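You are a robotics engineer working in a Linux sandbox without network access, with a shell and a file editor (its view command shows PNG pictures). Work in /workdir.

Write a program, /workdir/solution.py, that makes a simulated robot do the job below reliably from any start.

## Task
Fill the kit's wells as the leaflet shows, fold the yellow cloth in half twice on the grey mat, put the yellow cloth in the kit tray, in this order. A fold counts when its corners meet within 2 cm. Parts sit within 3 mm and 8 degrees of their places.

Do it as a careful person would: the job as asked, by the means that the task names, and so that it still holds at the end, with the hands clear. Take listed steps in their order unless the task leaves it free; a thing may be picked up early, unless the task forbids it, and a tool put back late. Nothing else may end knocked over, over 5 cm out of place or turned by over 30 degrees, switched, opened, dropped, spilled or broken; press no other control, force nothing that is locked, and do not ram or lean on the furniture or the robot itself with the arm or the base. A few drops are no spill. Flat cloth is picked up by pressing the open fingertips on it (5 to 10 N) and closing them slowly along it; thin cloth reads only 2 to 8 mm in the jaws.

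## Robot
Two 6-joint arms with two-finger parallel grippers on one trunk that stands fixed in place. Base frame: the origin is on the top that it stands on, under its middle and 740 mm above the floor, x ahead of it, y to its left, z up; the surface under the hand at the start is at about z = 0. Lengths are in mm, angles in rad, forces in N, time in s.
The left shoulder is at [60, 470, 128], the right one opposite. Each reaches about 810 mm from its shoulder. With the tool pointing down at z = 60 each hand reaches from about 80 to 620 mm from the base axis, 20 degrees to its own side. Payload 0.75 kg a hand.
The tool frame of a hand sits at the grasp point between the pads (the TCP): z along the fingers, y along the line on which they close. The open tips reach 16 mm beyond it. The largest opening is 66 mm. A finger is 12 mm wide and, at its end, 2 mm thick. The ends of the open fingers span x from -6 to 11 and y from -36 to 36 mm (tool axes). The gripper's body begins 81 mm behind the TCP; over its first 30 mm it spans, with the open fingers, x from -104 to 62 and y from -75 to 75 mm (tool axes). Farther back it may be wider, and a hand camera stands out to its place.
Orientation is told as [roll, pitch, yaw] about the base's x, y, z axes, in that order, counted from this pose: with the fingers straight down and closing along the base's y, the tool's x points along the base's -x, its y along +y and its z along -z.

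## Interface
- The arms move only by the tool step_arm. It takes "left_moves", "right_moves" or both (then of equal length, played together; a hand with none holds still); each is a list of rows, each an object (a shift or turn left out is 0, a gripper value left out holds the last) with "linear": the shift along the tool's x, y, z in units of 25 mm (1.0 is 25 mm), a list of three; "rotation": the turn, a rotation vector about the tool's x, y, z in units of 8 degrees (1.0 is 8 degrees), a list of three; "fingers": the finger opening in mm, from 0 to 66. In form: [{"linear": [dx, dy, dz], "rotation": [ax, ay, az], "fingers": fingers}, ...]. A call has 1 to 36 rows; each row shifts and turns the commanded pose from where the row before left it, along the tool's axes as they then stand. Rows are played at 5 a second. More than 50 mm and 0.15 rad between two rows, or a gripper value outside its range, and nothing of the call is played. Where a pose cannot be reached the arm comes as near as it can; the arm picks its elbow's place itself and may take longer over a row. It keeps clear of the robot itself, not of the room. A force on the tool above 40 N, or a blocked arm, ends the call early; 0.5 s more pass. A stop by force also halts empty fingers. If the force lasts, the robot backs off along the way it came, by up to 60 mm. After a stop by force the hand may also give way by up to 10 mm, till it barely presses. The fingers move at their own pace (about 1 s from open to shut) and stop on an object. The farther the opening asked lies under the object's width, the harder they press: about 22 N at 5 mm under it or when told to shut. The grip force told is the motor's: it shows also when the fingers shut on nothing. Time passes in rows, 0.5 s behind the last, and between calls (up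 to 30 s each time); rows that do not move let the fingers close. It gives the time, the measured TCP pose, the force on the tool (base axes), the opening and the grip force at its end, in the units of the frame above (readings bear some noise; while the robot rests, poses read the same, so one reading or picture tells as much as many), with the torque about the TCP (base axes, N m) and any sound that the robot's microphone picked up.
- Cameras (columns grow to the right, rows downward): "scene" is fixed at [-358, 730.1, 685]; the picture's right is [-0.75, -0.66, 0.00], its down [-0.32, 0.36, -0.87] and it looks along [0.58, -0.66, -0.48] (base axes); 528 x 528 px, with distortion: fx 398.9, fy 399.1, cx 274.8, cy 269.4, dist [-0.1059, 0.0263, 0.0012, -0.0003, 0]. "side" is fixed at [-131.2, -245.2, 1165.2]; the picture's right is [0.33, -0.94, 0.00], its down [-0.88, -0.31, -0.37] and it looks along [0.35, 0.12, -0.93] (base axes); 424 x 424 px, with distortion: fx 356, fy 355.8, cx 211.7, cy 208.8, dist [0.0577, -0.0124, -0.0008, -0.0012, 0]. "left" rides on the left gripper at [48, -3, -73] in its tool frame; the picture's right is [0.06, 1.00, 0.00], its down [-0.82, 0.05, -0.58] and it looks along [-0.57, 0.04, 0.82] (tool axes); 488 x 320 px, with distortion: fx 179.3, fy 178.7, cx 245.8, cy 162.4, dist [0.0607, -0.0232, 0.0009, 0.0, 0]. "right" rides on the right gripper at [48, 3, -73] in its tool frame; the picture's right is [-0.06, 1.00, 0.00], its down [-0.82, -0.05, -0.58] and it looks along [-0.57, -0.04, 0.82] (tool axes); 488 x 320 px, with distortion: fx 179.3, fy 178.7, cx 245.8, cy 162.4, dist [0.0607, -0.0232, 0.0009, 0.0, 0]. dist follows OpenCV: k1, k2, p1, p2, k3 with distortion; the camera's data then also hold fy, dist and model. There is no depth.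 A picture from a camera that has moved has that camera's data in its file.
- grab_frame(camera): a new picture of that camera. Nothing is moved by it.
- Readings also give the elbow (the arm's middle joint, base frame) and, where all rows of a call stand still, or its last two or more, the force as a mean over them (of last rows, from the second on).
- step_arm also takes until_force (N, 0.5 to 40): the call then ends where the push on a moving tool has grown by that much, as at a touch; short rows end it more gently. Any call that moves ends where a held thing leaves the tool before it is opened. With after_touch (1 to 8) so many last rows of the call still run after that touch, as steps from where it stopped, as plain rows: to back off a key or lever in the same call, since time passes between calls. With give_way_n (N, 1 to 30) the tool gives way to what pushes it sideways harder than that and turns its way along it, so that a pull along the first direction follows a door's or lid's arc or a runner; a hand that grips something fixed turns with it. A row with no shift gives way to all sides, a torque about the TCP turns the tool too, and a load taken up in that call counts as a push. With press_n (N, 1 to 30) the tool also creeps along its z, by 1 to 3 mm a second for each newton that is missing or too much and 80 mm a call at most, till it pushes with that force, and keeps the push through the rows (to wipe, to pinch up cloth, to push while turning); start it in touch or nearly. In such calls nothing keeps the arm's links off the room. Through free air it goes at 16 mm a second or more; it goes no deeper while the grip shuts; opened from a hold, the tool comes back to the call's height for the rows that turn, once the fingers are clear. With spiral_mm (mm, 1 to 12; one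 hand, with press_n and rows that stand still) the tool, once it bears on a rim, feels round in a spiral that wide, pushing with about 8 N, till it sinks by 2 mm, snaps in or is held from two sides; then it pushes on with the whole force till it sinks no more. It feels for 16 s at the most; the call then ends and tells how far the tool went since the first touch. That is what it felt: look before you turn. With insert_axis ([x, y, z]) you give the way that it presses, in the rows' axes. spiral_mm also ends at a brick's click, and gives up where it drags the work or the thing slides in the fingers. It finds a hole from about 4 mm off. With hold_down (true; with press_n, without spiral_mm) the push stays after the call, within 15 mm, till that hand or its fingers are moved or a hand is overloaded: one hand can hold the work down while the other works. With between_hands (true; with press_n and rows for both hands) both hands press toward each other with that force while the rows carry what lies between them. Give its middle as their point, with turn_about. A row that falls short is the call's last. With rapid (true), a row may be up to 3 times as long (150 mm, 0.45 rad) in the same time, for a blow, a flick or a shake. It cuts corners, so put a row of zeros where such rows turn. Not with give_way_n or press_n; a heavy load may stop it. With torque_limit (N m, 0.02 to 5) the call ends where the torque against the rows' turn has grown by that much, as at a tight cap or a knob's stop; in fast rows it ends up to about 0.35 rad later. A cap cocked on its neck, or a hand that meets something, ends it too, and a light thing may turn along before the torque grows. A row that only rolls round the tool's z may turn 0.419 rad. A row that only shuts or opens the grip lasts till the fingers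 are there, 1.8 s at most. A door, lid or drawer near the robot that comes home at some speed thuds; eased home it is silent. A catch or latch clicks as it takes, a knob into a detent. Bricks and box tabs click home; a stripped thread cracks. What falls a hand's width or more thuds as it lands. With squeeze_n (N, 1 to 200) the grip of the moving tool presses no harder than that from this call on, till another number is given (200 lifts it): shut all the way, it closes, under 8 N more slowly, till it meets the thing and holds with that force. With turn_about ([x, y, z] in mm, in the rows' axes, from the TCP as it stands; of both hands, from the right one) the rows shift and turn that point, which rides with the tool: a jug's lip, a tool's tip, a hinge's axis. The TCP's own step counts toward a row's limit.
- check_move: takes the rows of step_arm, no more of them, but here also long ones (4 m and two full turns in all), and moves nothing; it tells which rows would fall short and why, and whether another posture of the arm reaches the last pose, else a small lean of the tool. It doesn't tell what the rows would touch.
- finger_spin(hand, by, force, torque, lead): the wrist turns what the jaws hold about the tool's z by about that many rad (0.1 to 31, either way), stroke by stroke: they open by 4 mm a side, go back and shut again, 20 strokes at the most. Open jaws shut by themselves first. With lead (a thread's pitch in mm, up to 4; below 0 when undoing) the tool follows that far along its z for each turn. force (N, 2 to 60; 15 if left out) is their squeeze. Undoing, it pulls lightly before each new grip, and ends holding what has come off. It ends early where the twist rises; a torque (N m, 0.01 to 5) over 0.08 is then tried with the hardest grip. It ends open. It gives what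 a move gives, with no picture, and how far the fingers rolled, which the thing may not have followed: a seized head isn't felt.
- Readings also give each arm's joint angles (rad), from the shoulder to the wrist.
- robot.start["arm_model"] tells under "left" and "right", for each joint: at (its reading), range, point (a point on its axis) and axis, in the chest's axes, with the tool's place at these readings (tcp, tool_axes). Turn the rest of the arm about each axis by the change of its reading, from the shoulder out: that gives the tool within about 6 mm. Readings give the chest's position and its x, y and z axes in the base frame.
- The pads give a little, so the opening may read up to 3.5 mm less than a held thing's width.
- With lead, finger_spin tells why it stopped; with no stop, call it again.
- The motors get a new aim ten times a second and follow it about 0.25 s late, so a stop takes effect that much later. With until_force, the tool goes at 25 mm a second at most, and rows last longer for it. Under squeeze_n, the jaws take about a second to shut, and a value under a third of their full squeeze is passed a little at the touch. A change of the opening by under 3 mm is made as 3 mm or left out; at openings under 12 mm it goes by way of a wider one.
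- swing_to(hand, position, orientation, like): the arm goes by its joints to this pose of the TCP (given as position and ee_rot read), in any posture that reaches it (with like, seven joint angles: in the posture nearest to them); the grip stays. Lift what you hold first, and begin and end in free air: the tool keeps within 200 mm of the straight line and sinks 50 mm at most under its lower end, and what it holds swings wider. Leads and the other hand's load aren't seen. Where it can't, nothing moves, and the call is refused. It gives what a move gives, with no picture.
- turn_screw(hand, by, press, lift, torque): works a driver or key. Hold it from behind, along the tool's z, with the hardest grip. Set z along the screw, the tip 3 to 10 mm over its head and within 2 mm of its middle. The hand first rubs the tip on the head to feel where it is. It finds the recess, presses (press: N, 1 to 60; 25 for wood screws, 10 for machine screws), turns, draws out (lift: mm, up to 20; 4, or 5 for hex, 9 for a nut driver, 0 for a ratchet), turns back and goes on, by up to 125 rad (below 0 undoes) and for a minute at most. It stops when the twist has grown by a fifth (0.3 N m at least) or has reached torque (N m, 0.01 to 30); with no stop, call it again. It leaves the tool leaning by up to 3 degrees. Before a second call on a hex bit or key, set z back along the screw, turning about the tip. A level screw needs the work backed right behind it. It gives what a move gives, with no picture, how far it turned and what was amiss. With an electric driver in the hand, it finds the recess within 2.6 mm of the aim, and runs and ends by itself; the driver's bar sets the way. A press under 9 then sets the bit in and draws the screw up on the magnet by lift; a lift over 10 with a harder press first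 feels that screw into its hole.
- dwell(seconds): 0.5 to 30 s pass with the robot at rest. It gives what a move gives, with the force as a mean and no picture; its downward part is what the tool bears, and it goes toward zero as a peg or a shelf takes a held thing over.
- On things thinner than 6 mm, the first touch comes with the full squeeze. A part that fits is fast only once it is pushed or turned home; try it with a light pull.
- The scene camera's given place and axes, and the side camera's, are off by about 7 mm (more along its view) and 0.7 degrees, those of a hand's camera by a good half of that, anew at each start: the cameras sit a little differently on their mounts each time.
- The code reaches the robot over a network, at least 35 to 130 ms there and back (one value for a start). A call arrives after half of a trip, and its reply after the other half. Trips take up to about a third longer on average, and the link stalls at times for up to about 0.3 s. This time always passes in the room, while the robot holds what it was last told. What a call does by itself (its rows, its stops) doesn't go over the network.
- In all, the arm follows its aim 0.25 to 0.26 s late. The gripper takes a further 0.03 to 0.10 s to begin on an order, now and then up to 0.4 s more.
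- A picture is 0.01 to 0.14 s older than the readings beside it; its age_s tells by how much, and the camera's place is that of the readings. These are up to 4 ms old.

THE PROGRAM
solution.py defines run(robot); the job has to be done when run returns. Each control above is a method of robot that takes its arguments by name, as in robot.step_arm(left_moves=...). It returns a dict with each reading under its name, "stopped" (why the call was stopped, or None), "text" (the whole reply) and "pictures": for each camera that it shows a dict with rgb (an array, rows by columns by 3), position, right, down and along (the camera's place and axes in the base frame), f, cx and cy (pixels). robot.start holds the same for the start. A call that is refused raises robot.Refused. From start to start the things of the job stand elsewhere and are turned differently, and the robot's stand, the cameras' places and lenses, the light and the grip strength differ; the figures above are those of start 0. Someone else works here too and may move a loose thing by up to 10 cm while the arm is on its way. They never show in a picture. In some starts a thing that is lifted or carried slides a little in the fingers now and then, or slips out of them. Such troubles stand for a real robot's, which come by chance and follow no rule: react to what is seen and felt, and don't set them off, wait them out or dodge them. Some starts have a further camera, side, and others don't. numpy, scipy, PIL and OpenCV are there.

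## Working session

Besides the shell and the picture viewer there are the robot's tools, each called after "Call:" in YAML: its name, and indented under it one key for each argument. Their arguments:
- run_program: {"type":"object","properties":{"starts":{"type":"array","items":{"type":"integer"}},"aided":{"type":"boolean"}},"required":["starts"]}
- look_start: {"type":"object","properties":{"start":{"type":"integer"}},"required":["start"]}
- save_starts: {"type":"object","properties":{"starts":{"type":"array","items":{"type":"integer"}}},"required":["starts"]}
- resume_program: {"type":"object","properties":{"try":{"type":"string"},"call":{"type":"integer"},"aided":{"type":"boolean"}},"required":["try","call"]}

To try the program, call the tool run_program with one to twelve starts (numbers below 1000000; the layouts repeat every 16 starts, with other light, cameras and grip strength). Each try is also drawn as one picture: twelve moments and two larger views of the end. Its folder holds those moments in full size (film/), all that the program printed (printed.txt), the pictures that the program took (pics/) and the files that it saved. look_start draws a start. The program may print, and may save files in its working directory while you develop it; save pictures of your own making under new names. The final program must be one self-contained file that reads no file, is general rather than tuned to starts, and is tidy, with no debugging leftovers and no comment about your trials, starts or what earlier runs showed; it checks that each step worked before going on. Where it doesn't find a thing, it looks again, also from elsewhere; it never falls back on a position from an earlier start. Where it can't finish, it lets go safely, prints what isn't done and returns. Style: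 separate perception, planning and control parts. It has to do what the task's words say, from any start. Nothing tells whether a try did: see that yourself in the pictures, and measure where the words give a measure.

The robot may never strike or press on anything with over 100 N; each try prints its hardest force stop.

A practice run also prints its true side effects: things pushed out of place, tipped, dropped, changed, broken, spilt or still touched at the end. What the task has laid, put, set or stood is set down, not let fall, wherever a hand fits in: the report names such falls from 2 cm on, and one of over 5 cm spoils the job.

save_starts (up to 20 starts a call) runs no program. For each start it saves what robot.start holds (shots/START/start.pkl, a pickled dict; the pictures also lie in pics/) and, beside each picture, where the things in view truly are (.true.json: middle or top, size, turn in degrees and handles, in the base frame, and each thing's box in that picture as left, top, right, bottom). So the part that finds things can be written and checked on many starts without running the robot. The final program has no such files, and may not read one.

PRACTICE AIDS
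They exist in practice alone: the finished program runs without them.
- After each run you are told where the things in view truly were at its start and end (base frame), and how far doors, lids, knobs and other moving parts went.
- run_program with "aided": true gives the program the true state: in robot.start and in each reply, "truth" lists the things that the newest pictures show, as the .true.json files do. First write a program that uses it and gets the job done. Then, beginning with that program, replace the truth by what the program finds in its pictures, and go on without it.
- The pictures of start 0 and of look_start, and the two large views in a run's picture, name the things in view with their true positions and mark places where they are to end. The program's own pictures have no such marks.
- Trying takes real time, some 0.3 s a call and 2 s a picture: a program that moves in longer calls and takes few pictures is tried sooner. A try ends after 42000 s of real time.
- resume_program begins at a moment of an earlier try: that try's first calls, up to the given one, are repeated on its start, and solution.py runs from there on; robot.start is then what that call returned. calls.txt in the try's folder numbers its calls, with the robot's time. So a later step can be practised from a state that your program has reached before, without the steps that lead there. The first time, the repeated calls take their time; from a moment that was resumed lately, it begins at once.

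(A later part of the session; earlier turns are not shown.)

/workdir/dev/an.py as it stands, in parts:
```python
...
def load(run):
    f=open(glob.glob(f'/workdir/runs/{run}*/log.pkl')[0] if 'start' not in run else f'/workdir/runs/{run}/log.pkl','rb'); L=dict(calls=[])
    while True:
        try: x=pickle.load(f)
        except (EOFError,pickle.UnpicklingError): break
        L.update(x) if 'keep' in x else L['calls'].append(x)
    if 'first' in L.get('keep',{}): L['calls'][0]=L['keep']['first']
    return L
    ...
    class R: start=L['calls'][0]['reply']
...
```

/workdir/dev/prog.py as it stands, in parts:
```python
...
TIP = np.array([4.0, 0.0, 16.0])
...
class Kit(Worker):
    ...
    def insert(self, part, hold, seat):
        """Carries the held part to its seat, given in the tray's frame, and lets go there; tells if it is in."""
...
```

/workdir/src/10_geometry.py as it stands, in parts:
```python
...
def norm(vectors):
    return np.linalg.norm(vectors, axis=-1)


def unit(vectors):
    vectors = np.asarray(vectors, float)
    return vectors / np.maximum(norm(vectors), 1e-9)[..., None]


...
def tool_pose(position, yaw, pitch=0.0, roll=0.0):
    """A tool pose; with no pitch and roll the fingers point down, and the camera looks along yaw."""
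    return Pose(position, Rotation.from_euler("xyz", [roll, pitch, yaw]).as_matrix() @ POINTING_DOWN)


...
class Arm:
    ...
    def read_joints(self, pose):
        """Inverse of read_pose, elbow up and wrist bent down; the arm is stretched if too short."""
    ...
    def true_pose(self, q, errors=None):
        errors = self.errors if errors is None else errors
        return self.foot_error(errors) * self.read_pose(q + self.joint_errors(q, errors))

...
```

View /tmp/s.png

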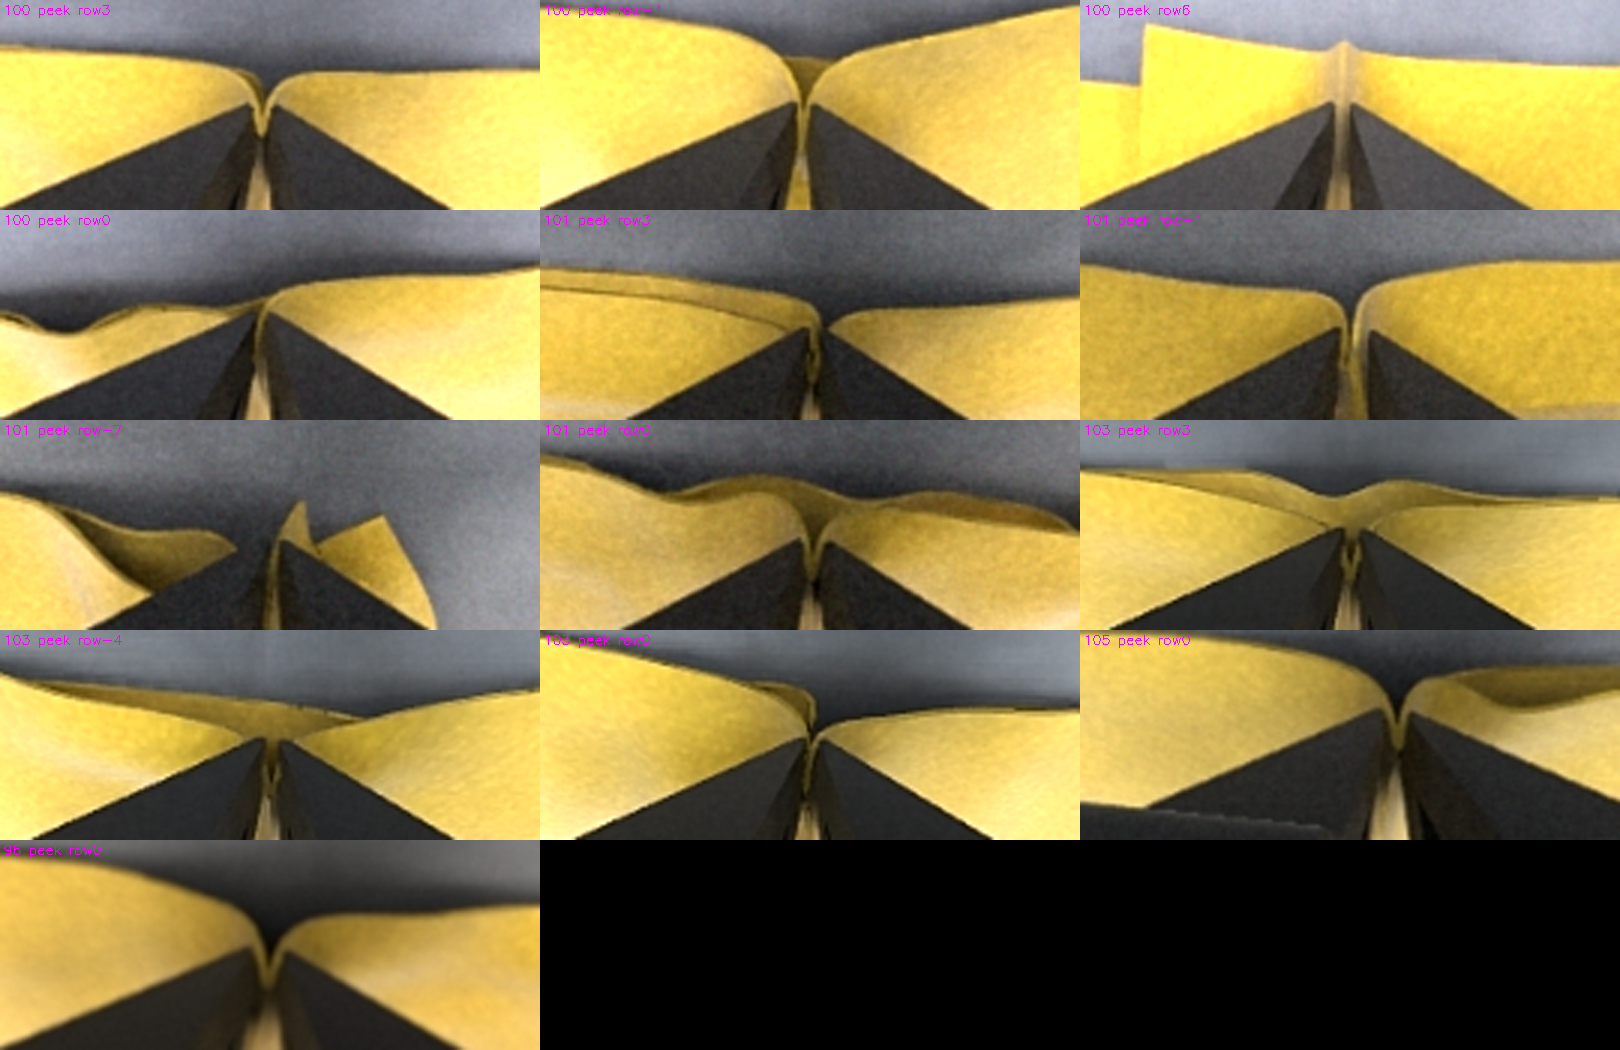

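```bash
cd /workdir && cat > dev/catch.py <<'E'
import sys,re,glob; sys.path.insert(0,'/workdir/dev')
from an import *
def pose_of(L,c,hand):
    r=c['reply']; arm=L['keep']['arms'][hand]; e=r[hand+'_ee_rot']
    return arm.true_pose(arm.read_joints(tool_pose(r[hand+'_position'],e[2],e[1],e[0])))
def corners(L,c): return L['keep']['off'](np.array(c['truth']['yellow cloth']['own_corners']))
for run in sys.argv[1:]:
    txt=open(f'/workdir/runs/{run}/log.txt').read()
    if 'RESULT1' not in txt: continue
    L=load(run); calls=L['calls']
    n1=int(re.findall(r'\[(\d+) \d+s\] RESULT1 ',txt)[0]); nf=[int(x) for x in re.findall(r'\[(\d+) \d+s\] fold1 pinch',txt) if int(x)<n1][-1]
    T=list(np.argsort(corners(L,calls[nf])[:,0])[:2]); B=[i for i in range(4) if i not in T]
    for n in [int(x) for x in re.findall(r'\[(\d+) \d+s\] touch.* l(?:eft)? ',txt) if int(x)>n1][:1]:
        C=corners(L,calls[n]); p=pose_of(L,calls[n+1],'left')
        u=unit(C[B[1]]-C[B[0]])*[1,1,0]; u*=np.sign(u[1]); w=np.cross(u,Z); mB=C[B].mean(0); mT=C[T].mean(0)
        ends=p(np.array([[-1,0,16],[9,0,16]])); low=ends[ends[:,2].argmin()]
        m=next(i for i in range(n+1,len(calls)) if calls[i]['name']=='grab_frame'); C2=corners(L,calls[m])
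        sp=lambda C,I: norm((C[I[0]]-C[I[1]])[:2])
        cell=sp(C,B)/20; e=(p(TIP)-mB)@u
        print(run,f"eB {(e+cell/2)%cell-cell/2:5.1f} row {round(e/cell)} T-B along {(mT-mB)@u:5.1f} Tin {(mT-mB)@w:5.1f} low end in {(low-mB)@w:5.1f} z {low[2]:4.1f} lean {np.degrees(np.arcsin(p.R[:,2]@w)):4.0f} roll {np.degrees(p.R[2,1]):5.2f} yaw {np.degrees(np.arcsin(p.R[:,1]@w)):4.1f} F {calls[n+1]['reply']['left_wrist_force'][2]:4.1f} drawn T {sp(C,T)-sp(C2,T):3.0f} B {sp(C,B)-sp(C2,B):3.0f}")
E
python3 dev/catch.py $(cd runs; ls -d 033* 034* 035*)
```

```text
033_start74 eB  -3.1 row 0 T-B along   1.1 Tin  27.9 low end in   0.6 z  2.3 lean   21 roll  0.05 yaw  0.5 F  4.4 drawn T  34 B  33
033_start75 eB  -6.8 row 1 T-B along  13.9 Tin  16.6 low end in   2.5 z  3.0 lean   21 roll -0.17 yaw -1.5 F  7.6 drawn T  44 B  40
033_start76 eB  -3.3 row 0 T-B along  -6.4 Tin  -0.3 low end in  -0.6 z  2.6 lean   22 roll  0.04 yaw  1.5 F  6.7 drawn T  44 B  29
033_start77 eB  -6.2 row 1 T-B along  12.9 Tin  15.5 low end in   0.0 z  2.3 lean   21 roll -0.07 yaw -4.1 F  4.9 drawn T  22 B  29
033_start78 eB  -5.9 row 0 T-B along  -4.8 Tin  20.5 low end in   1.6 z  3.3 lean   21 roll  0.34 yaw  2.4 F  5.8 drawn T  40 B  47
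033_start79 eB  -0.9 row 0 T-B along  -1.0 Tin   2.0 low end in   0.6 z  2.2 lean   21 roll -0.10 yaw  1.7 F  7.9 drawn T  36 B  30
033_start80 eB  -0.3 row 0 T-B along   1.0 Tin  30.1 low end in   2.7 z  2.9 lean   21 roll  0.06 yaw  1.2 F  6.5 drawn T  34 B  36
033_start82 eB  -5.8 row 2 T-B along  14.9 Tin -60.5 low end in -71.9 z  3.6 lean   21 roll  0.17 yaw -11.8 F 10.1 drawn T  30 B   9
033_start83 eB   2.0 row 0 T-B along  10.5 Tin  23.4 low end in  -0.3 z  3.6 lean   22 roll  0.21 yaw -0.3 F  5.7 drawn T  32 B  42
033_start84 eB  -2.0 row 0 T-B along  -0.8 Tin  -6.7 low end in  -6.2 z  3.8 lean   21 roll  0.08 yaw -0.5 F  5.6 drawn T  34 B  30
034_start85 eB   1.8 row 0 T-B along   1.1 Tin  -2.7 low end in  -1.0 z  4.2 lean   21 roll  0.22 yaw -0.4 F 10.3 drawn T  37 B  31
034_start86 eB  -3.9 row 0 T-B along  -2.9 Tin  -5.3 low end in  -4.5 z  2.4 lean   21 roll -0.09 yaw  0.6 F  3.4 drawn T  35 B  28
034_start88 eB  -0.5 row 0 T-B along  -0.4 Tin   0.3 low end in   1.3 z  3.4 lean   21 roll  0.34 yaw -0.3 F  9.1 drawn T  34 B  29
034_start92 eB  -2.7 row 0 T-B along  -2.2 Tin  -1.5 low end in   2.4 z  3.6 lean   22 roll  0.31 yaw  0.8 F  8.1 drawn T  33 B  15
034_start93 eB  -3.9 row 0 T-B along  -3.9 Tin  -0.2 low end in  -1.2 z  2.7 lean   21 roll  0.44 yaw  0.5 F  5.1 drawn T  36 B  18
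035_start100 eB  -3.5 row -3 T-B along  -3.9 Tin  -3.3 low end in  -1.4 z  2.6 lean   21 roll -0.02 yaw -0.2 F  8.9 drawn T  36 B  26
035_start101 eB   0.9 row -3 T-B along  -3.1 Tin  -0.9 low end in -14.1 z  2.2 lean   21 roll -0.20 yaw -0.5 F  9.2 drawn T  32 B  24
035_start103 eB   1.3 row -3 T-B along   0.9 Tin  -1.3 low end in -12.8 z  2.8 lean   21 roll -0.16 yaw -0.4 F  9.0 drawn T  30 B  12
035_start105 eB  -3.8 row 0 T-B along  -4.4 Tin  -5.4 low end in  -4.2 z  2.8 lean   28 roll -0.02 yaw  0.2 F  7.0 drawn T  36 B  32
035_start96 eB  -2.8 row 0 T-B along  -3.0 Tin  -1.5 low end in  -5.4 z  2.4 lean   28 roll  0.11 yaw -1.2 F  5.5 drawn T  36 B  32
035_start97 eB   0.7 row -3 T-B along  -3.5 Tin  -0.5 low end in -12.8 z  3.4 lean   21 roll -0.09 yaw -1.2 F  8.8 drawn T  41 B  32
```

```bash
cd /workdir && for r in 033_start76 033_start79 033_start84 034_start85 034_start86 034_start88 035_start105 035_start96; do echo $r; grep -h "fold2 hang\|fold2 land\|RESULT" runs/$r/log.txt | cut -c1-230; done; cat dev/post.py
```

```text
033_start76
[262 420s] RESULT1 pairs [8, 8, 293, 298, 299, 305] C [[-119, -152, 5], [-123, -147, 1], [-128, 152, 1], [-133, 146, 3]] sides [146.0, 292.4, 145.9, 304.5] 2.4 5.3 quad [[-124, -153], [21, -142], [12, 150], [-134, 152]]
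[280 452s] fold2 hang [[242, 236, 18], [247, 242, 16], [264, 256, 18], [245, 266, 43]] [[238, 239, 154], [333, 161, 160]] [5.5, 4.7]
[284 458s] fold2 land [[198, 203, 1], [210, 205, 3], [211, 210, 5], [192, 202, 7]] [[130, 97, 10], [227, 23, 10]] [5.9, 4.7]
[296 474s] RESULT2 pairs [5, 7, 12, 15, 16, 18] C [[-124, -73, 1], [-133, -65, 3], [-137, -67, 5], [-122, -75, 7]] sides [158.8, 148.8, 153.1, 146.2] 2.7 8.0 quad [[-137, -73], [22, -73], [20, 76], [-133, 73]]
[323 510s] RESULT3 pairs [2, 6, 7, 17, 18, 19] C [[-136, -61, 5], [-137, -56, 8], [-138, -56, 10], [-121, -64, 11]] sides [146.7, 145.6, 143.6, 147.2] 1.3 4.2 quad [[-141, -62], [6, -76], [19, 69], [-124, 84]]
033_start79
[214 288s] RESULT1 pairs [4, 10, 294, 295, 297, 298] C [[-137, 142, 3], [-122, -152, 12], [-128, -153, 5], [-134, 145, 2]] sides [146.1, 289.8, 147.8, 297.6] 2.2 3.9 quad [[-131, -154], [15, -146], [11, 144], [-136, 143]]
[235 322s] fold2 hang [[249, 246, 21], [222, 215, 24], [236, 239, 15], [246, 238, 15]] [[236, 237, 152], [335, 162, 161]] [3.2, 4.6]
[239 327s] fold2 land [[209, 208, 6], [192, 175, 1], [204, 210, 1], [212, 208, 4]] [[130, 99, 10], [228, 23, 12]] [3.2, 4.6]
[251 343s] RESULT2 pairs [4, 8, 8, 33, 35, 36] C [[-124, -71, 7], [-92, -63, 1], [-125, -76, 1], [-127, -70, 5]] sides [151.4, 143.4, 151.9, 158.4] 3.7 5.0 quad [[-126, -80], [25, -67], [23, 76], [-129, 79]]
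[276 375s] RESULT3 pairs [8, 9, 11, 11, 11, 17] C [[-130, -54, 13], [-129, -61, 5], [-138, -55, 9], [-138, -47, 11]] sides [146.7, 141.4, 142.9, 160.3] 5.6 7.2 quad [[-142, -61], [4, -75], [28, 65], [-111, 97]]
033_start84
[181 253s] RESULT1 pairs [5, 15, 294, 294, 294, 294] C [[-135, 144, 3], [-121, -149, 16], [-112, -148, 4], [-131, 145, 2]] sides [146.6, 289.6, 149.0, 298.3] 1.7 3.4 quad [[-125, -152], [21, -143], [13, 147], [-136, 146]]
[202 290s] fold2 hang [[245, 253, 21], [223, 221, 19], [234, 236, 16], [243, 244, 14]] [[236, 238, 154], [335, 161, 153]] [3.8, 3.0]
[206 296s] fold2 land [[208, 208, 8], [193, 198, 1], [207, 201, 2], [209, 206, 5]] [[130, 95, 12], [227, 20, 9]] [4.5, 3.0]
[218 314s] RESULT2 pairs [2, 5, 7, 12, 15, 16] C [[-119, -71, 8], [-106, -78, 1], [-115, -69, 2], [-118, -71, 6]] sides [151.3, 146.1, 151.6, 152.9] 1.5 5.2 quad [[-119, -76], [33, -75], [35, 71], [-117, 77]]
[241 346s] RESULT3 pairs [5, 9, 14, 15, 23, 26] C [[-127, -64, 10], [-140, -58, 5], [-145, -50, 6], [-147, -47, 10]] sides [157.8, 148.0, 145.3, 151.0] 5.5 9.3 quad [[-151, -61], [6, -77], [23, 70], [-122, 87]]
034_start85
[274 381s] RESULT1 pairs [5, 5, 296, 296, 297, 298] C [[-132, 150, 3], [-131, -146, 10], [-129, -147, 5], [-128, 150, 1]] sides [148.6, 293.4, 148.0, 297.5] 1.4 3.4 quad [[-133, -146], [15, -146], [15, 148], [-133, 152]]
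[293 413s] fold2 hang [[250, 235, 19], [232, 223, 23], [239, 232, 15], [244, 237, 16]] [[239, 238, 155], [337, 162, 163]] [4.3, 4.3]
[297 419s] fold2 land [[203, 209, 4], [187, 195, 1], [200, 206, 1], [201, 210, 2]] [[132, 98, 10], [227, 22, 10]] [4.3, 5.1]
[308 434s] RESULT2 pairs [3, 4, 6, 17, 21, 22] C [[-139, -70, 4], [-117, -75, 1], [-134, -70, 1], [-138, -72, 2]] sides [149.6, 147.1, 151.3, 147.1] 0.9 2.3 quad [[-139, -71], [10, -78], [16, 69], [-135, 76]]
[334 466s] RESULT3 pairs [1, 4, 5, 6, 7, 7] C [[-140, -59, 10], [-135, -61, 5], [-141, -59, 5], [-141, -59, 9]] sides [149.0, 148.4, 149.0, 145.0] 1.3 2.3 quad [[-144, -59], [4, -74], [18, 74], [-130, 85]]
034_start86
[244 354s] RESULT1 pairs [4, 9, 293, 296, 296, 299] C [[-104, -157, 3], [-103, -155, 1], [-125, 141, 2], [-133, 137, 1]] sides [146.2, 297.5, 145.8, 299.6] 0.7 4.2 quad [[-107, -161], [39, -147], [12, 149], [-134, 138]]
[263 386s] fold2 hang [[234, 234, 20], [244, 247, 20], [244, 250, 17], [240, 251, 27]] [[238, 238, 156], [333, 161, 152]] [3.1, 4.8]
[267 392s] fold2 land [[189, 200, 1], [205, 204, 2], [211, 209, 3], [209, 209, 5]] [[132, 98, 9], [226, 24, 11]] [3.1, 4.8]
[278 406s] RESULT2 pairs [2, 8, 9, 17, 24, 24] C [[-116, -78, 1], [-129, -68, 2], [-137, -67, 3], [-137, -67, 5]] sides [149.8, 152.0, 153.0, 157.7] 1.1 10.4 quad [[-134, -78], [16, -76], [20, 76], [-133, 80]]
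[307 442s] RESULT3 pairs [3, 4, 4, 9, 11, 13] C [[-136, -57, 5], [-140, -50, 9], [-143, -47, 10], [-139, -48, 11]] sides [152.3, 147.4, 146.9, 156.1] 2.1 5.6 quad [[-144, -56], [7, -74], [23, 73], [-121, 98]]
034_start88
[258 378s] RESULT1 pairs [2, 4, 295, 296, 296, 298] C [[-129, 147, 4], [-131, -147, 5], [-131, -149, 4], [-130, 149, 1]] sides [146.4, 292.8, 148.1, 298.5] 1.4 4.1 quad [[-134, -149], [13, -147], [14, 146], [-134, 150]]
[275 406s] fold2 hang [[249, 255, 23], [223, 226, 26], [239, 249, 16], [244, 252, 17]] [[239, 239, 155], [337, 162, 153]] [3.8, 3.1]
[279 411s] fold2 land [[208, 206, 6], [180, 187, 1], [204, 206, 1], [206, 208, 3]] [[130, 99, 9], [228, 22, 8]] [3.8, 3.5]
[290 428s] RESULT2 pairs [3, 4, 6, 32, 35, 35] C [[-134, -67, 5], [-100, -78, 1], [-131, -70, 1], [-134, -70, 4]] sides [149.9, 145.7, 150.3, 149.3] 1.9 5.7 quad [[-135, -70], [15, -71], [15, 75], [-135, 80]]
[317 463s] RESULT3 pairs [5, 6, 7, 7, 10, 11] C [[-139, -49, 12], [-133, -52, 5], [-140, -51, 5], [-143, -49, 10]] sides [148.6, 145.5, 146.9, 146.1] 0.1 2.4 quad [[-144, -50], [2, -74], [24, 70], [-120, 94]]
035_start105
[231 340s] RESULT1 pairs [7, 11, 293, 294, 299, 300] C [[-123, -153, 9], [-119, -147, 1], [-127, 147, 2], [-133, 145, 5]] sides [145.6, 291.2, 147.9, 301.3] 2.5 4.9 quad [[-126, -154], [19, -146], [12, 146], [-136, 147]]
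[249 365s] fold2 hang [[271, 266, 19], [281, 268, 19], [307, 280, 19], [306, 291, 28]] [[285, 277, 156], [334, 163, 155]] [3.2, 3.4]
[253 372s] fold2 land [[196, 200, 1], [211, 202, 3], [209, 207, 5], [204, 208, 8]] [[130, 99, 9], [227, 23, 11]] [3.0, 3.6]
[264 385s] RESULT2 pairs [5, 6, 9, 13, 15, 15] C [[-123, -73, 1], [-133, -62, 3], [-136, -67, 5], [-134, -71, 7]] sides [150.5, 148.7, 151.3, 148.0] 0.3 2.7 quad [[-136, -71], [15, -73], [17, 75], [-134, 77]]
[293 420s] RESULT3 pairs [3, 5, 8, 8, 8, 9] C [[-138, -62, 5], [-140, -53, 8], [-140, -57, 11], [-139, -59, 13]] sides [147.6, 148.0, 150.5, 150.5] 1.0 2.2 quad [[-142, -62], [5, -74], [20, 73], [-130, 88]]
035_start96
[237 372s] RESULT1 pairs [7, 11, 292, 293, 298, 299] C [[-126, 152, 1], [-132, 146, 9], [-124, -147, 8], [-126, -146, 1]] sides [148.2, 293.0, 143.0, 300.9] 1.9 7.7 quad [[-130, -151], [18, -144], [8, 149], [-135, 150]]
[255 402s] fold2 hang [[282, 272, 17], [306, 294, 35], [271, 271, 22], [279, 277, 19]] [[281, 276, 156], [336, 163, 154]] [4.1, 3.5]
[259 408s] fold2 land [[211, 207, 1], [205, 205, 13], [190, 198, 1], [205, 204, 1]] [[127, 100, 8], [228, 23, 10]] [4.9, 4.1]
[270 422s] RESULT2 pairs [7, 12, 14, 16, 20, 22] C [[-137, -64, 1], [-132, -67, 13], [-118, -75, 1], [-130, -66, 1]] sides [152.8, 148.7, 151.6, 152.1] 1.9 8.8 quad [[-135, -76], [17, -71], [16, 78], [-135, 76]]
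[299 458s] RESULT3 pairs [5, 9, 9, 10, 14, 14] C [[-149, -51, 8], [-144, -52, 16], [-140, -61, 5], [-145, -54, 6]] sides [152.0, 147.3, 152.4, 156.1] 1.7 7.1 quad [[-152, -61], [0, -74], [17, 72], [-134, 94]]
import sys; sys.path.insert(0,'/workdir/dev')
from orth import *
# post.py index cols half cell runs...: the index-th look of each run, contrast stretched
def one(run,k,half,cell):
    L,sc,vs=calibrated(run); off=L['keep']['off']; tag,a,b=L['keep']['looks'][k]
    t=L['calls'][b-1]['truth']['yellow cloth']; C=off(np.array(t['own_corners'])); mid=(C.min(0)+C.max(0))/4+off(np.array(t['centre']))/2
    im=top([v for v in vs if a<=v.index<b],mid,half,cell).astype(float); y=(im[...,0]+im[...,1])/2-im[...,2]>50
    lo,hi=np.percentile(im[y][:,1],[1,99.5]); g=np.clip((im[...,1]-lo)/(hi-lo),0,1)*215+40
    im=np.where(y[...,None],g[...,None]*[1,1,.6],im*.35).astype(np.uint8).copy()
    for j,c in enumerate(C):
        p=((mid+half-c)[[1,0]]/cell).astype(int); cv2.circle(im,tuple(p),3,(255,0,0),1); cv2.putText(im,f'{j}:{c[2]:.0f}',tuple(p+[5,5]),0,0.36,(255,40,40),1)
    return im,f"{run[9:]}/{k} {t['lies_open']} t{t['top_z']:.0f}"
if __name__=='__main__':
    r=[one(x.split('/')[0],int(x.split('/')[1]) if '/' in x else int(sys.argv[1]),float(sys.argv[3]),float(sys.argv[4])) for x in sys.argv[5:]]
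    sheet([x[0] for x in r],int(sys.argv[2]),labels=[x[1] for x in r])
```

```bash
cd /workdir && cat dev/moved.py; ls runs | sed 's/_start.*//' | sort | uniq -c | tr '\n' ' '; echo; ls runs/034_start93; cat runs/034_start93/printed.txt | tail -20; head -12 runs/034_start93/log.txt | cut -c1-250; grep -l "again\|PARTS FAILED" runs/*/log.txt | wc -l; grep -H "again\|PARTS FAILED" runs/*/log.txt | cut -c1-150
```

```text
import sys; sys.path.insert(0,'/workdir/dev')
from an import *
for d in sorted(glob.glob(f'/workdir/runs/{sys.argv[1]}_*')):
    L=load(d.split('/')[-1]); last={}
    for i,c in enumerate(L['calls']):
        for n,t in c['truth'].items():
            if n in last and n in [p.name for p in PARTS]+['kit tray','leaflet']:
                a,b=np.array(last[n]['centre']),np.array(t['centre'])
                if norm(a-b)>4 and abs(a[2]-b[2])<1.5 and b[2]<t['size'][2]/2+1.5 or t['tilt']>30 and last[n]['tilt']<=30: print(d[-11:],i,round(c['time']),n,a,b,last[n]['yaw'],t['yaw'],t['tilt'])
            last[n]=t
      1 003       6 004       3 005       2 006       5 007       1 008       4 009       6 010       8 011      12 012       9 013       1 014       1 015       1 016       1 017      12 018      12 019       1 020       1 021       1 022       1 023      12 024       9 025       1 026       1 027       1 028       1 029       1 030       1 031       9 032      11 033      11 034      11 035 
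calls.txt
film
film.png
log.pkl
log.txt
pics
printed.txt
prog_used.py
solution.py
[27 24s] mats [(399, 278), (399, 278), (336, 268)]
[27 24s] agreeing 2722
[48 73s] STOP stopped in row 6 (right hand): the held thing left the tool; the commanded pose is now the measured one
[55 82s] again air blower [ 301.3 -371.3    0. ]
[63 94s] again air blower [ 275.  -371.4    0. ]
[71 105s] again air blower [ 283.6 -377.9    0. ]
[79 115s] again air blower [ 285.8 -378.8    0. ]
[87 126s] again air blower [ 286.1 -379.     0. ]
[95 136s] again air blower [ 285.9 -379.     0. ]
[95 136s] PARTS FAILED the air blower is not in its well
[106 147s] LOOK heap 4 [[108, 130, 1], [168, 67, 1], [125, 30, 29], [234, 162, 1]] [63, 87, 105, 116, 130, 173] 0.26 59.0 | seen 24 [202, 84, 154, 204] 28 66 MB 279
[106 147s] PULL left [233.5 158.5   0. ] [165.8 193.7   0. ] c3@4 m0.86 18
21
runs/009_start13/log.txt:    self.find_again(part)
runs/009_start13/log.txt:  File "/workdir/dev/prog.py", line 1125, in find_again
runs/009_start2/log.txt:    self.find_again(part)
runs/009_start2/log.txt:  File "/workdir/dev/prog.py", line 1125, in find_again
runs/010_start0/log.txt:    self.find_again(part)
runs/010_start0/log.txt:  File "/workdir/dev/prog.py", line 1128, in find_again
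runs/010_start3/log.txt:    self.find_again(part)
runs/010_start3/log.txt:  File "/workdir/dev/prog.py", line 1128, in find_again
runs/010_start4/log.txt:    self.find_again(part)
runs/010_start4/log.txt:  File "/workdir/dev/prog.py", line 1128, in find_again
runs/010_start8/log.txt:    self.find_again(part)
runs/010_start8/log.txt:  File "/workdir/dev/prog.py", line 1128, in find_again
runs/011_start4/log.txt:[99 136s] again putty jar [ 332.2 -212.9    0. ]
runs/013_start16/log.txt:[99 147s] again putty jar [ 301.6 -364.9    0. ]
runs/018_start34/log.txt:[55 78s] again air blower [ 407.8 -405.     0. ]
runs/018_start34/log.txt:[63 89s] again air blower [ 406.3 -405.2    0. ]
runs/018_start34/log.txt:[71 99s] again air blower [ 406.3 -405.3    0. ]
runs/018_start34/log.txt:[79 109s] again air blower [ 406.1 -405.3    0. ]
runs/018_start34/log.txt:[87 119s] again air blower [ 406.2 -405.1    0. ]
runs/018_start34/log.txt:[95 129s] again air blower [ 406.3 -405.2    0. ]
runs/018_start34/log.txt:[95 129s] PARTS FAILED the air blower is not in its well
runs/018_start36/log.txt:[108 148s] again putty jar [ 311.5 -209.2    0. ]
runs/018_start39/log.txt:[60 81s] again air blower [333.1 -80.6   0. ]
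runs/024_start44/log.txt:[36 56s] again swab tube [384.6  10.2   0. ]
runs/024_start51/log.txt:[110 154s] again putty jar [ 372.  -335.4    0. ]
runs/024_start53/log.txt:[52 73s] again air blower [ 310.6 -442.7    0. ]
runs/025_start60/log.txt:[36 53s] again swab tube [379.4  13.5   0. ]
runs/032_start66/log.txt:[100 147s] again putty jar [ 335.  -288.5    0. ]
runs/032_start66/log.txt:[113 164s] again putty jar [ 294.5 -220.1    0. ]
runs/033_start75/log.txt:[99 137s] again putty jar [ 355.4 -103.2    0. ]
runs/034_start90/log.txt:[95 134s] again putty jar [ 399.5 -142.7    0. ]
runs/034_start93/log.txt:[55 82s] again air blower [ 301.3 -371.3    0. ]
runs/034_start93/log.txt:[63 94s] again air blower [ 275.  -371.4    0. ]
runs/034_start93/log.txt:[71 105s] again air blower [ 283.6 -377.9    0. ]
runs/034_start93/log.txt:[79 115s] again air blower [ 285.8 -378.8    0. ]
runs/034_start93/log.txt:[87 126s] again air blower [ 286.1 -379.     0. ]
runs/034_start93/log.txt:[95 136s] again air blower [ 285.9 -379.     0. ]
runs/034_start93/log.txt:[95 136s] PARTS FAILED the air blower is not in its well
runs/034_start94/log.txt:[60 89s] again air blower [ 328.4 -299.4    0. ]
runs/035_start106/log.txt:[102 144s] again putty jar [ 307.5 -188.7    0. ]
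```

```bash
cd /workdir && cat src/20_parts.py src/35_scene.py src/40_find_parts.py
```

```text
@dataclass(eq=False)
class Part:
    """A round part of the kit and its well.

    The profile runs from the foot up: height, radius, and the colour of the band below that height.
    The mark is the colour by which the part is found.
    """
    name: str
    well_y: float
    well_radius: float
    grip_height: float
    mark: str
    profile: list

    def __post_init__(self):
        self.heights, self.radii = np.array([ring[:2] for ring in self.profile], float).T
        self.height, self.radius = self.heights[-1], self.radii.max()
        self.well = Pose([WELLS_X, self.well_y, TRAY_FLOOR])

    def radius_at(self, z):
        return np.interp(z, self.heights, self.radii, left=0, right=0)

    def colour_at(self, z):
        return self.profile[np.clip(np.searchsorted(self.heights, z), 1, len(self.profile) - 1)][2]

    def rings(self, heights, spokes=12, beyond=0.0):
        """Points round the part at these heights, on its surface or so far beyond it."""
        z, angle = grid(heights, np.arange(spokes) * 2 * np.pi / spokes).T
        return (self.radius_at(z)[:, None] + beyond) * heading(angle) + z[:, None] * Z

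    def is_clear(self, points, eye, reaches, room):
        """Whether the line from each point toward the eye stays that much outside the part at these reaches."""
        line = points[:, None] + unit(eye - points)[:, None] * reaches[:, None]
        inside = (line[..., 2] > 0) & (line[..., 2] < self.height)
        return ~(inside & (norm(line[..., :2]) < self.radius_at(line[..., 2]) + room)).any(1)


# In the order of the leaflet's steps.
PARTS = [
    Part("swab tube", -57.6, 13.73, 62, "purple",
         [(0, 12.1, "pale"), (1, 13.1, "pale"), (71.7, 13.1, "pale"), (83.5, 13.1, "purple")]),
    Part("air blower", -9.6, 19.85, 38, "black",
         [(0, 16.1, "black"), (3.5, 17, "black"), (7.5, 17.9, "black"), (12.3, 18.7, "black"), (18, 19.1, "black"),
          (23.6, 19.2, "black"), (29.3, 18.8, "black"), (35, 18, "black"), (40.7, 16.6, "black"), (45.4, 15, "black"),
          (50.2, 12.7, "black"), (54, 10.1, "black"), (57.8, 6.1, "black"), (65.5, 6.1, "steel"), (69.5, 3, "steel"),
          (97.3, 1.5, "steel")]),
    Part("dust brush", -99.4, 11.16, 41, "red",
         [(0, 9, "red"), (1, 10, "red"), (37.6, 10, "red"), (50.4, 9.5, "steel"), (69, 11.7, "black")]),
    Part("spray bottle", 98.6, 17.28, 52, "green",
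         [(0, 15.6, "pale"), (1, 16.6, "pale"), (65.3, 16.6, "pale"), (76.7, 10.5, "pale"), (99.5, 10.5, "green")]),
    Part("putty jar", 45.4, 22.95, 37, "orange",
         [(0, 21, "rust"), (1, 22, "rust"), (8.6, 22, "rust"), (30, 22, "pale"), (44.7, 22, "orange")]),
]


# ======================================================================================
# Perception: tray, mat and leaflet, and the arms' calibration on them
# ======================================================================================

def outline(half, count):
    """Points round a level rectangle of these half sides, at the height half[2]."""
    run = np.linspace(-0.85, 0.85, count)
    return np.concatenate([grid([-1, 1], run, [1]), grid(run, [-1, 1], [1])]) * half


TRAY_TEMPLATE = [("blue", np.r_[grid(np.linspace(-120, 50, 4), [-112, -60, 60, 112], [15]), grid([-120, 50], [-20, 20], [15])]),
                 ("dark", grid([78, 124], np.linspace(-112, 112, 6), [FOAM_TOP])),
                 ("not blue", outline(TRAY_RIM + [16, 16, -15], 5))]
MAT_TEMPLATE = [("not wood", outline(MAT_HALF - [12, 12, 0], 12)), ("wood", outline(MAT_HALF + [12, 12, 0], 12))]


def leaflet_face(up, across):
    """Points in the plane of the leaflet's front, by share of its height and by y."""
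    spots = grid(up, across)
    return np.c_[LEAFLET_HALF[0] * (spots[:, 0] - 1), spots[:, 1], LEAFLET_HEIGHT * spots[:, 0]]


LEAFLET_TEMPLATE = [("white", np.r_[leaflet_face([0.03, 0.86], np.linspace(-200, 200, 9)),
                                    leaflet_face(np.linspace(0.1, 0.8, 6), [-204, 204])]),
                    ("not white", np.r_[grid([-LEAFLET_HALF[0] - 9], np.linspace(-200, 200, 12), [0]),
                                        leaflet_face(np.linspace(0.03, 0.3, 5), [-222, 222])])]


def tray_edges(eye):
    """The tray's edges that show from a point in its frame: those out of blue, and those out of black."""
    blue, black = [], []
    for axis, run in ((X, 112 * Y), (Y, 116 * X)):
        for outward in (axis, -axis):
            beyond = eye @ outward - TRAY_RIM @ axis
            if abs(beyond - 10) > 30:
                size = TRAY_RIM if beyond < 0 else TRAY_FOOT
                middle = (outward + Z) * size
                blue.append(Edge.line(middle - run, middle + run, outward, 32))
    for corner, other, inward in (((1, -1), (1, 1), -X), ((1, 1), (0.6, 1), -Y), ((1, -1), (0.6, -1), Y)):
        start, end = (np.r_[ends * TRAY_INSIDE, FOAM_TOP] for ends in (np.array(corner), np.array(other)))
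        if (eye - start) @ inward < 0:
            start, end = at_height(start, TRAY_RIM[2]), at_height(end, TRAY_RIM[2])
        blue.append(Edge.line(start + 10 * unit(end - start), end - 4 * unit(end - start), inward, int(norm(end - start) / 6)))
    middle = np.array([FOAM_FRONT, 0, FOAM_TOP if eye[0] > FOAM_FRONT else TRAY_FLOOR])
    blue.append(Edge.line(middle - 116 * Y, middle + 116 * Y, X, 36))
    angles = np.linspace(0, 2 * np.pi, 20, endpoint=False)
    for part in PARTS:
        centre = np.array([WELLS_X, part.well_y, FOAM_TOP])
        rim = centre + part.well_radius * heading(angles)
        on_floor = rim + (rim - eye) * (FOAM_TOP - TRAY_FLOOR) / (eye[2] - FOAM_TOP)
        beyond = norm((on_floor - centre)[:, :2]) - part.well_radius
        blue.append(Edge.circle(centre, part.well_radius, angles[beyond < -2.5]))
        black.append(Edge.circle(centre, part.well_radius, angles[beyond > 3.5]))
    return Edge.joined(blue), Edge.joined(black)


def sight_tray(view, camera, reach):
    blue, black = tray_edges(camera.p)
    return Sighting.joined([sight(view, camera, blue, view.rgb[..., 2] - view.rgb[..., 0], reach, 12),
                            sight(view, camera, black, -view.rgb.mean(2), min(reach, 3), 6)])


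def sight_mat(view, camera, reach):
    edges = [Edge.line(outward * MAT_HALF - 0.95 * run * MAT_HALF, outward * MAT_HALF + 0.95 * run * MAT_HALF, outward, 40)
             for outward, run in ((X, Y), (-X, Y), (Y, X), (-Y, X))]
    return sight(view, camera, Edge.joined(edges), view.rgb[..., 2] - view.rgb[..., 0], reach, 14)


def finger_edges(gap):
    edges = []
    for side in (1, -1):
        near, far, back, outer, flank = np.array([[9.1, 0, 16], [-0.9, 0, 16], [-15.1, 3.3, -30], [9.1, 1.5, 16], [14.8, 10.8, -10]]) * [1, side, 1] + side * gap / 2 * Y
        for start, end, outward, count in ((near, far, Z, 6), (far, back, -X, 12), (outer, flank, X + side * Y, 12)):
            edges.append(Edge.line(start + 0.15 * (end - start), end - 0.15 * (end - start), outward, count))
    return Edge.joined(edges)


def sight_fingers(views, mount):
    """The open fingers' outline in the median of a hand's views, where all else is blurred away."""
    view, grey = views[0], np.median([v.rgb.mean(2) for v in views], 0)
    edge = finger_edges(view.gap)
    shifts = grid(*[range(-12, 13)] * 3)
    inside, outside = (view.lookup(np.minimum(grey, 110), view.project(edge.points + sign * 1.5 * edge.outward - shifts[:, None], mount))[0]
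                       for sign in (-1, 1))
    twist, spread = np.r_[shifts[(outside - inside).sum(1).argmax()], 0, 0, 0], Arm.ERROR_SPREAD[13:]
    for reach in (5, 2.5):
        found = sight(view, mount.nudged(twist), edge, -grey, reach, 12, use_hidden=True)
        twist = robust_fit(lambda x: found.misses(view, mount.nudged(x)), twist, 0, spread, reach / 10)
    return found, twist


@dataclass
class Scene:
    """What is known of the things on the table."""
    tray: Pose = None
    mat: Pose = None
    leaflet: Pose = None
    parts: dict = field(default_factory=dict)


def turned_onto_mat(view, mat):
    """The view's pose, turned by up to some degrees so that the mat lies where the view shows it."""
    turns = grid(*[np.arange(-7, 7.1, 1) * DEG] * 3)
    matrices = Rotation.from_rotvec(turns).as_matrix()
    scores = likeness(view, MAT_TEMPLATE, lambda points: (mat(points) - view.pose.p) @ matrices + view.pose.p)
    scores = scores - 0.1 * (norm(turns) / DEG) ** 2
    return view.pose.nudged(np.r_[0, 0, 0, turns[scores > scores.max() - 1].mean(0)])


def adjust(arms, views, fingers, landmarks, reaches):
    """Fits the arms' errors and the poses of landmarks, given as {sighter: pose}, to all views at once.

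    Sets the errors and the views' poses; gives the landmarks' poses and how many of their edge points agree.
    """
    count = len(Arm.ERROR_SPREAD) * len(arms)
    spread = np.r_[np.tile(Arm.ERROR_SPREAD, len(arms)), [50, 50, 0.2] * len(landmarks)]
    x = np.r_[np.concatenate([arm.errors for arm in arms.values()]), np.zeros(3 * len(landmarks))]

    def unpack(x):
        errors = dict(zip(arms, x[:count].reshape(len(arms), -1)))
        cameras = [arms[v.hand].true_pose(v.joints, errors[v.hand]) * arms[v.hand].true_mount(errors[v.hand]) for v in views]
        return errors, cameras, [on_table(pose)(move) for pose, move in zip(landmarks.values(), x[count:].reshape(-1, 3))]

    def misses(x):
        errors, cameras, poses = unpack(x)
        result = [np.concatenate([seen.misses(view, pose.inverse() * camera) for seen, view, camera in zip(found, views, cameras)])
                  for found, pose in zip(sightings, poses)]
        return result + [2 * seen.misses(view, arms[view.hand].true_mount(errors[view.hand])) for view, seen in fingers]

    poses = list(landmarks.values())
    for reach in reaches:
        sightings = [[sighter(view, pose.inverse() * view.pose, reach) for view in views] for sighter, pose in zip(landmarks, poses)]
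        x = robust_fit(lambda x: np.concatenate(misses(x)), x, 0, spread, reach / 6, rounds=3)
        errors, _, poses = unpack(x)
        set_errors(arms, views, errors)
    return poses, int((abs(np.concatenate(misses(x)[:len(poses)])) < 0.7).sum())


def set_errors(arms, views, errors):
    """Gives the arms these errors, and their views the poses that follow."""
    for hand, arm in arms.items():
        arm.errors = errors[hand]
    for view in views:
        view.pose = arms[view.hand].true_pose(view.joints) * arms[view.hand].true_mount()
        view.hide_fingers(arms[view.hand].true_mount())


def calibrate(arms, views):
    """Finds mat, tray and leaflet in the hands' views, and the arms' errors with which all views agree; None if they don't."""
    fingers, first_errors, fits = [], {}, []
    for hand, arm in arms.items():
        own = [view for view in views if view.hand == hand]
        seen, twist = sight_fingers(own, arm.mount)
        fingers.append((own[0], seen))
        first_errors[hand] = np.r_[np.zeros(13), twist]
    set_errors(arms, views, first_errors)
    guess = search_table(views, MAT_TEMPLATE, np.arange(120, 420, 15), np.arange(-220, 100, 15), np.arange(-12, 13, 4) * DEG)
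    for mat in (guess.shifted(shift * X) for shift in (0, 40, -40)):
        set_errors(arms, views, first_errors)
        for view in views:
            view.pose = turned_onto_mat(view, mat)
        (mat,), agreeing = adjust(arms, views, fingers, {sight_mat: mat}, (12, 8, 4))
        fits.append((agreeing, mat, {hand: arm.errors for hand, arm in arms.items()}))
    LOG("mats", [(fit[0], round(fit[1].p[0])) for fit in fits])
    _, mat, errors = max(fits, key=lambda fit: fit[0])
    set_errors(arms, views, errors)
    (mat, tray), agreeing = adjust(arms, views, fingers, {sight_mat: mat, sight_tray: find_tray(views)}, (8, 5, 2.5))
    LOG("agreeing", agreeing)
    return Scene(tray, mat, find_leaflet(views)) if agreeing > 1500 else None


def find_leaflet(views):
    return search_table(views, LEAFLET_TEMPLATE, np.arange(380, 640, 12), np.arange(-320, 240, 16), np.arange(-15, 16, 5) * DEG)


def find_tray(views):
    return search_table(views, TRAY_TEMPLATE, np.arange(0, 420, 24), np.arange(-420, 330, 24), np.arange(-180, 180, 12) * DEG, tries=6)


def fit_tray(view, tray):
    """The tray's pose as a close view shows it, or None if it isn't about where it was."""
    pose, agreeing = track([view], sight_tray, on_table(tray), [3, 3, 0.01], (6, 3, 2))
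    return pose if agreeing >= 20 else None


# ======================================================================================
# Perception: the kit's parts
# ======================================================================================

def part_edges(part, eye):
    """The outline and the rims of a part that show from a point in its frame."""
    heights, radii = np.r_[0, part.heights, part.height], np.r_[0, part.radii, 0]
    colours = ["foot"] + [ring[2] for ring in part.profile[1:]] + ["top"]
    normals = unit(np.c_[np.diff(heights), -np.diff(radii)])
    facing, distance, edges = bearing(eye), max(norm(eye[:2]), 1e-6), []
    needed = radii[:-1] * normals[:, 0] + (heights[:-1] - eye[2]) * normals[:, 1]
    angles = (np.arange(24) + 0.5) * np.pi / 12
    in_front = distance * normals[:, :1] * np.cos(angles) > needed[:, None]
    for band in range(1, len(normals)):
        z, radius, (out, up) = heights[band], radii[band], normals[band]
        marked = radius > 8 and colours[band - 1] != colours[band]
        ring = Edge.circle(z * Z, radius, facing + angles[(in_front[band - 1] != in_front[band]) | (marked & in_front[band])])
        middle = normals[band - 1] + normals[band]
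        edges.append(Edge(ring.points, ring.along, middle[0] * ring.outward + middle[1] * Z))
        length = heights[band + 1] - z
        if length > 7 and abs(needed[band]) < distance * out:
            for side in heading(facing + np.array([1, -1]) * np.arccos(needed[band] / (distance * out))):
                foot, head = radius * side + z * Z, radii[band + 1] * side + heights[band + 1] * Z
                edges.append(Edge.line(foot + 2 * unit(head - foot), head - 2 * unit(head - foot), out * side + up * Z, int(1 + length / 5)))
    edge = Edge.joined(edges)
    shown = part.is_clear(edge.points, eye, np.arange(1.0, 110, 2), -0.3)
    return Edge(edge.points[shown], edge.along[shown], edge.outward[shown])


def part_sighter(part):
    return lambda view, camera, reach: sight(view, camera, part_edges(part, camera.p), view.rgb, reach, 14)


def part_template(part, eye):
    """The coloured spots of a part that show from a point in its frame, and spots just beside them."""
    heights = np.arange(3, part.height - 2, 4)
    top = np.r_[[part.height * Z], part.rings([part.height], 8, -0.4 * part.radii[-1])]
    template = []
    for colour in sorted({ring[2] for ring in part.profile} & set(COLOURS)):
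        own = [z for z in heights if part.colour_at(z) == colour]
        on = np.r_[part.rings(own), top[:len(top) * (part.colour_at(part.height) == colour)]]
        beside = np.r_[part.rings(own[::2], 16, 4), part.rings([max(own) + 2], 16, 4)]
        template += [(colour, on[part.is_clear(on, eye, np.arange(4.0, 110, 3), 1.2)]),
                     ("not " + colour, beside[part.is_clear(beside, eye, np.arange(-110.0, 110, 3), 2)])]
    return template


def part_likeness(views, part, poses):
    """For each of some poses close together, how well the views agree with it; about 1 for each view that does."""
    origins, turns = np.array([pose.p for pose in poses]), np.array([pose.R.T for pose in poses])
    total = 0
    for view in views:
        template = [entry for entry in part_template(part, poses[len(poses) // 2].inverse()(view.pose.p)) if len(entry[1])]
        for colour, points in template:
            weight = 1 if colour.endswith(part.mark) else 0.3
            total = total + weight * (0.35 if colour.startswith("not") else 0.65) / len(points) * likeness(
                view, [(colour, points)], lambda points: points @ turns + origins[:, None])
    return total


def shows_colours(views, part, pose):
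    """The share of the part's coloured spots in sight that have their colour, and the count of those in sight."""
    agree = []
    for view in views:
        for colour, points in part_template(part, pose.inverse()(view.pose.p))[::2]:
            values, seen = view.lookup(view.colour(colour), view.project(pose(points)))
            agree.extend(values[seen] > 0)
    return np.sum(agree) / max(len(agree), 1), len(agree)


def fit_part(views, part, place, spread, axes):
    """The pose place(x) of a part by its edges, from x = 0 or from where on a grid its colours fit; None if not there."""
    options = grid(*axes)
    scores = part_likeness(views, part, [place(x) for x in options]) - 0.01 * norm(options / spread)
    fits = []
    for start, weight in ((0, 1.15), (options[scores.argmax()], 1)):
        pose, agreeing = track(views, part_sighter(part), lambda x: place(start + x), spread, (5, 3, 2))
        share, count = shows_colours(views, part, pose)
        if agreeing >= 15 and count >= 5 and share > 0.55:
            fits.append((weight * agreeing * share, pose))
    return max(fits, key=lambda fit: fit[0])[1] if fits else None


def fit_resting_part(views, part, pose, reach=12):
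    shifts = np.arange(-reach, reach + 1, 2.0)
    return fit_part(views, part, on_table(pose), [6, 6, 0.01], (shifts, shifts, [0]))


def fit_held_part(view, part, tool, hold):
    """The pose of a part in the tool frame; it may have slid in the fingers or swung about them."""
    def place(x):
        return tool * Pose(PAD).nudged(np.r_[x, 0]) * Pose(-PAD) * hold

    view = copy.copy(view)
    view.hide_fingers(tool.inverse() * view.pose, 2, PAD[0])
    pose = fit_part([view], part, place, [1.5, 1, 2, 0.02, 0.05],
                    (np.arange(-6, 7, 2), [-1.5, 0, 1.5], np.arange(-6, 19, 3), [0], np.arange(-18, 19, 3) * DEG))
    return pose and tool.inverse() * pose


def search_part(views, part, scene):
    """Looks for a standing part all over the table; None if it isn't found."""
    heights = [z for z in np.arange(part.height - 1, 8, -6) if part.colour_at(z) == part.mark][:5]
    template = [(part.mark, np.r_[np.outer(heights, Z), part.rings(heights[:1], 4, -0.5 * part.radius_at(heights[0]))]),
                ("not " + part.mark, part.rings(heights[-1:], 6, 16))]
    places = grid(np.arange(20, 640, 6), np.arange(-620, 400, 6), [0])
    places = places[needed_lift(scene, places[:, None] + 6 * Z, 5, without=PARTS) <= 0]
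    scores = likeness_on_table(views, template, places)
    for _ in range(4):
        best = places[scores.argmax()]
        guess = placed(*best)
        near = sorted((view for view in views if shows_colours([view], part, guess)[1] >= 5), key=lambda view: norm(view.pose.p - guess.p))
        pose = near and fit_resting_part(near[:5], part, guess, reach=8)
        if pose:
            return pose
        scores[norm(places - best) < 30] = -np.inf
    return None
```

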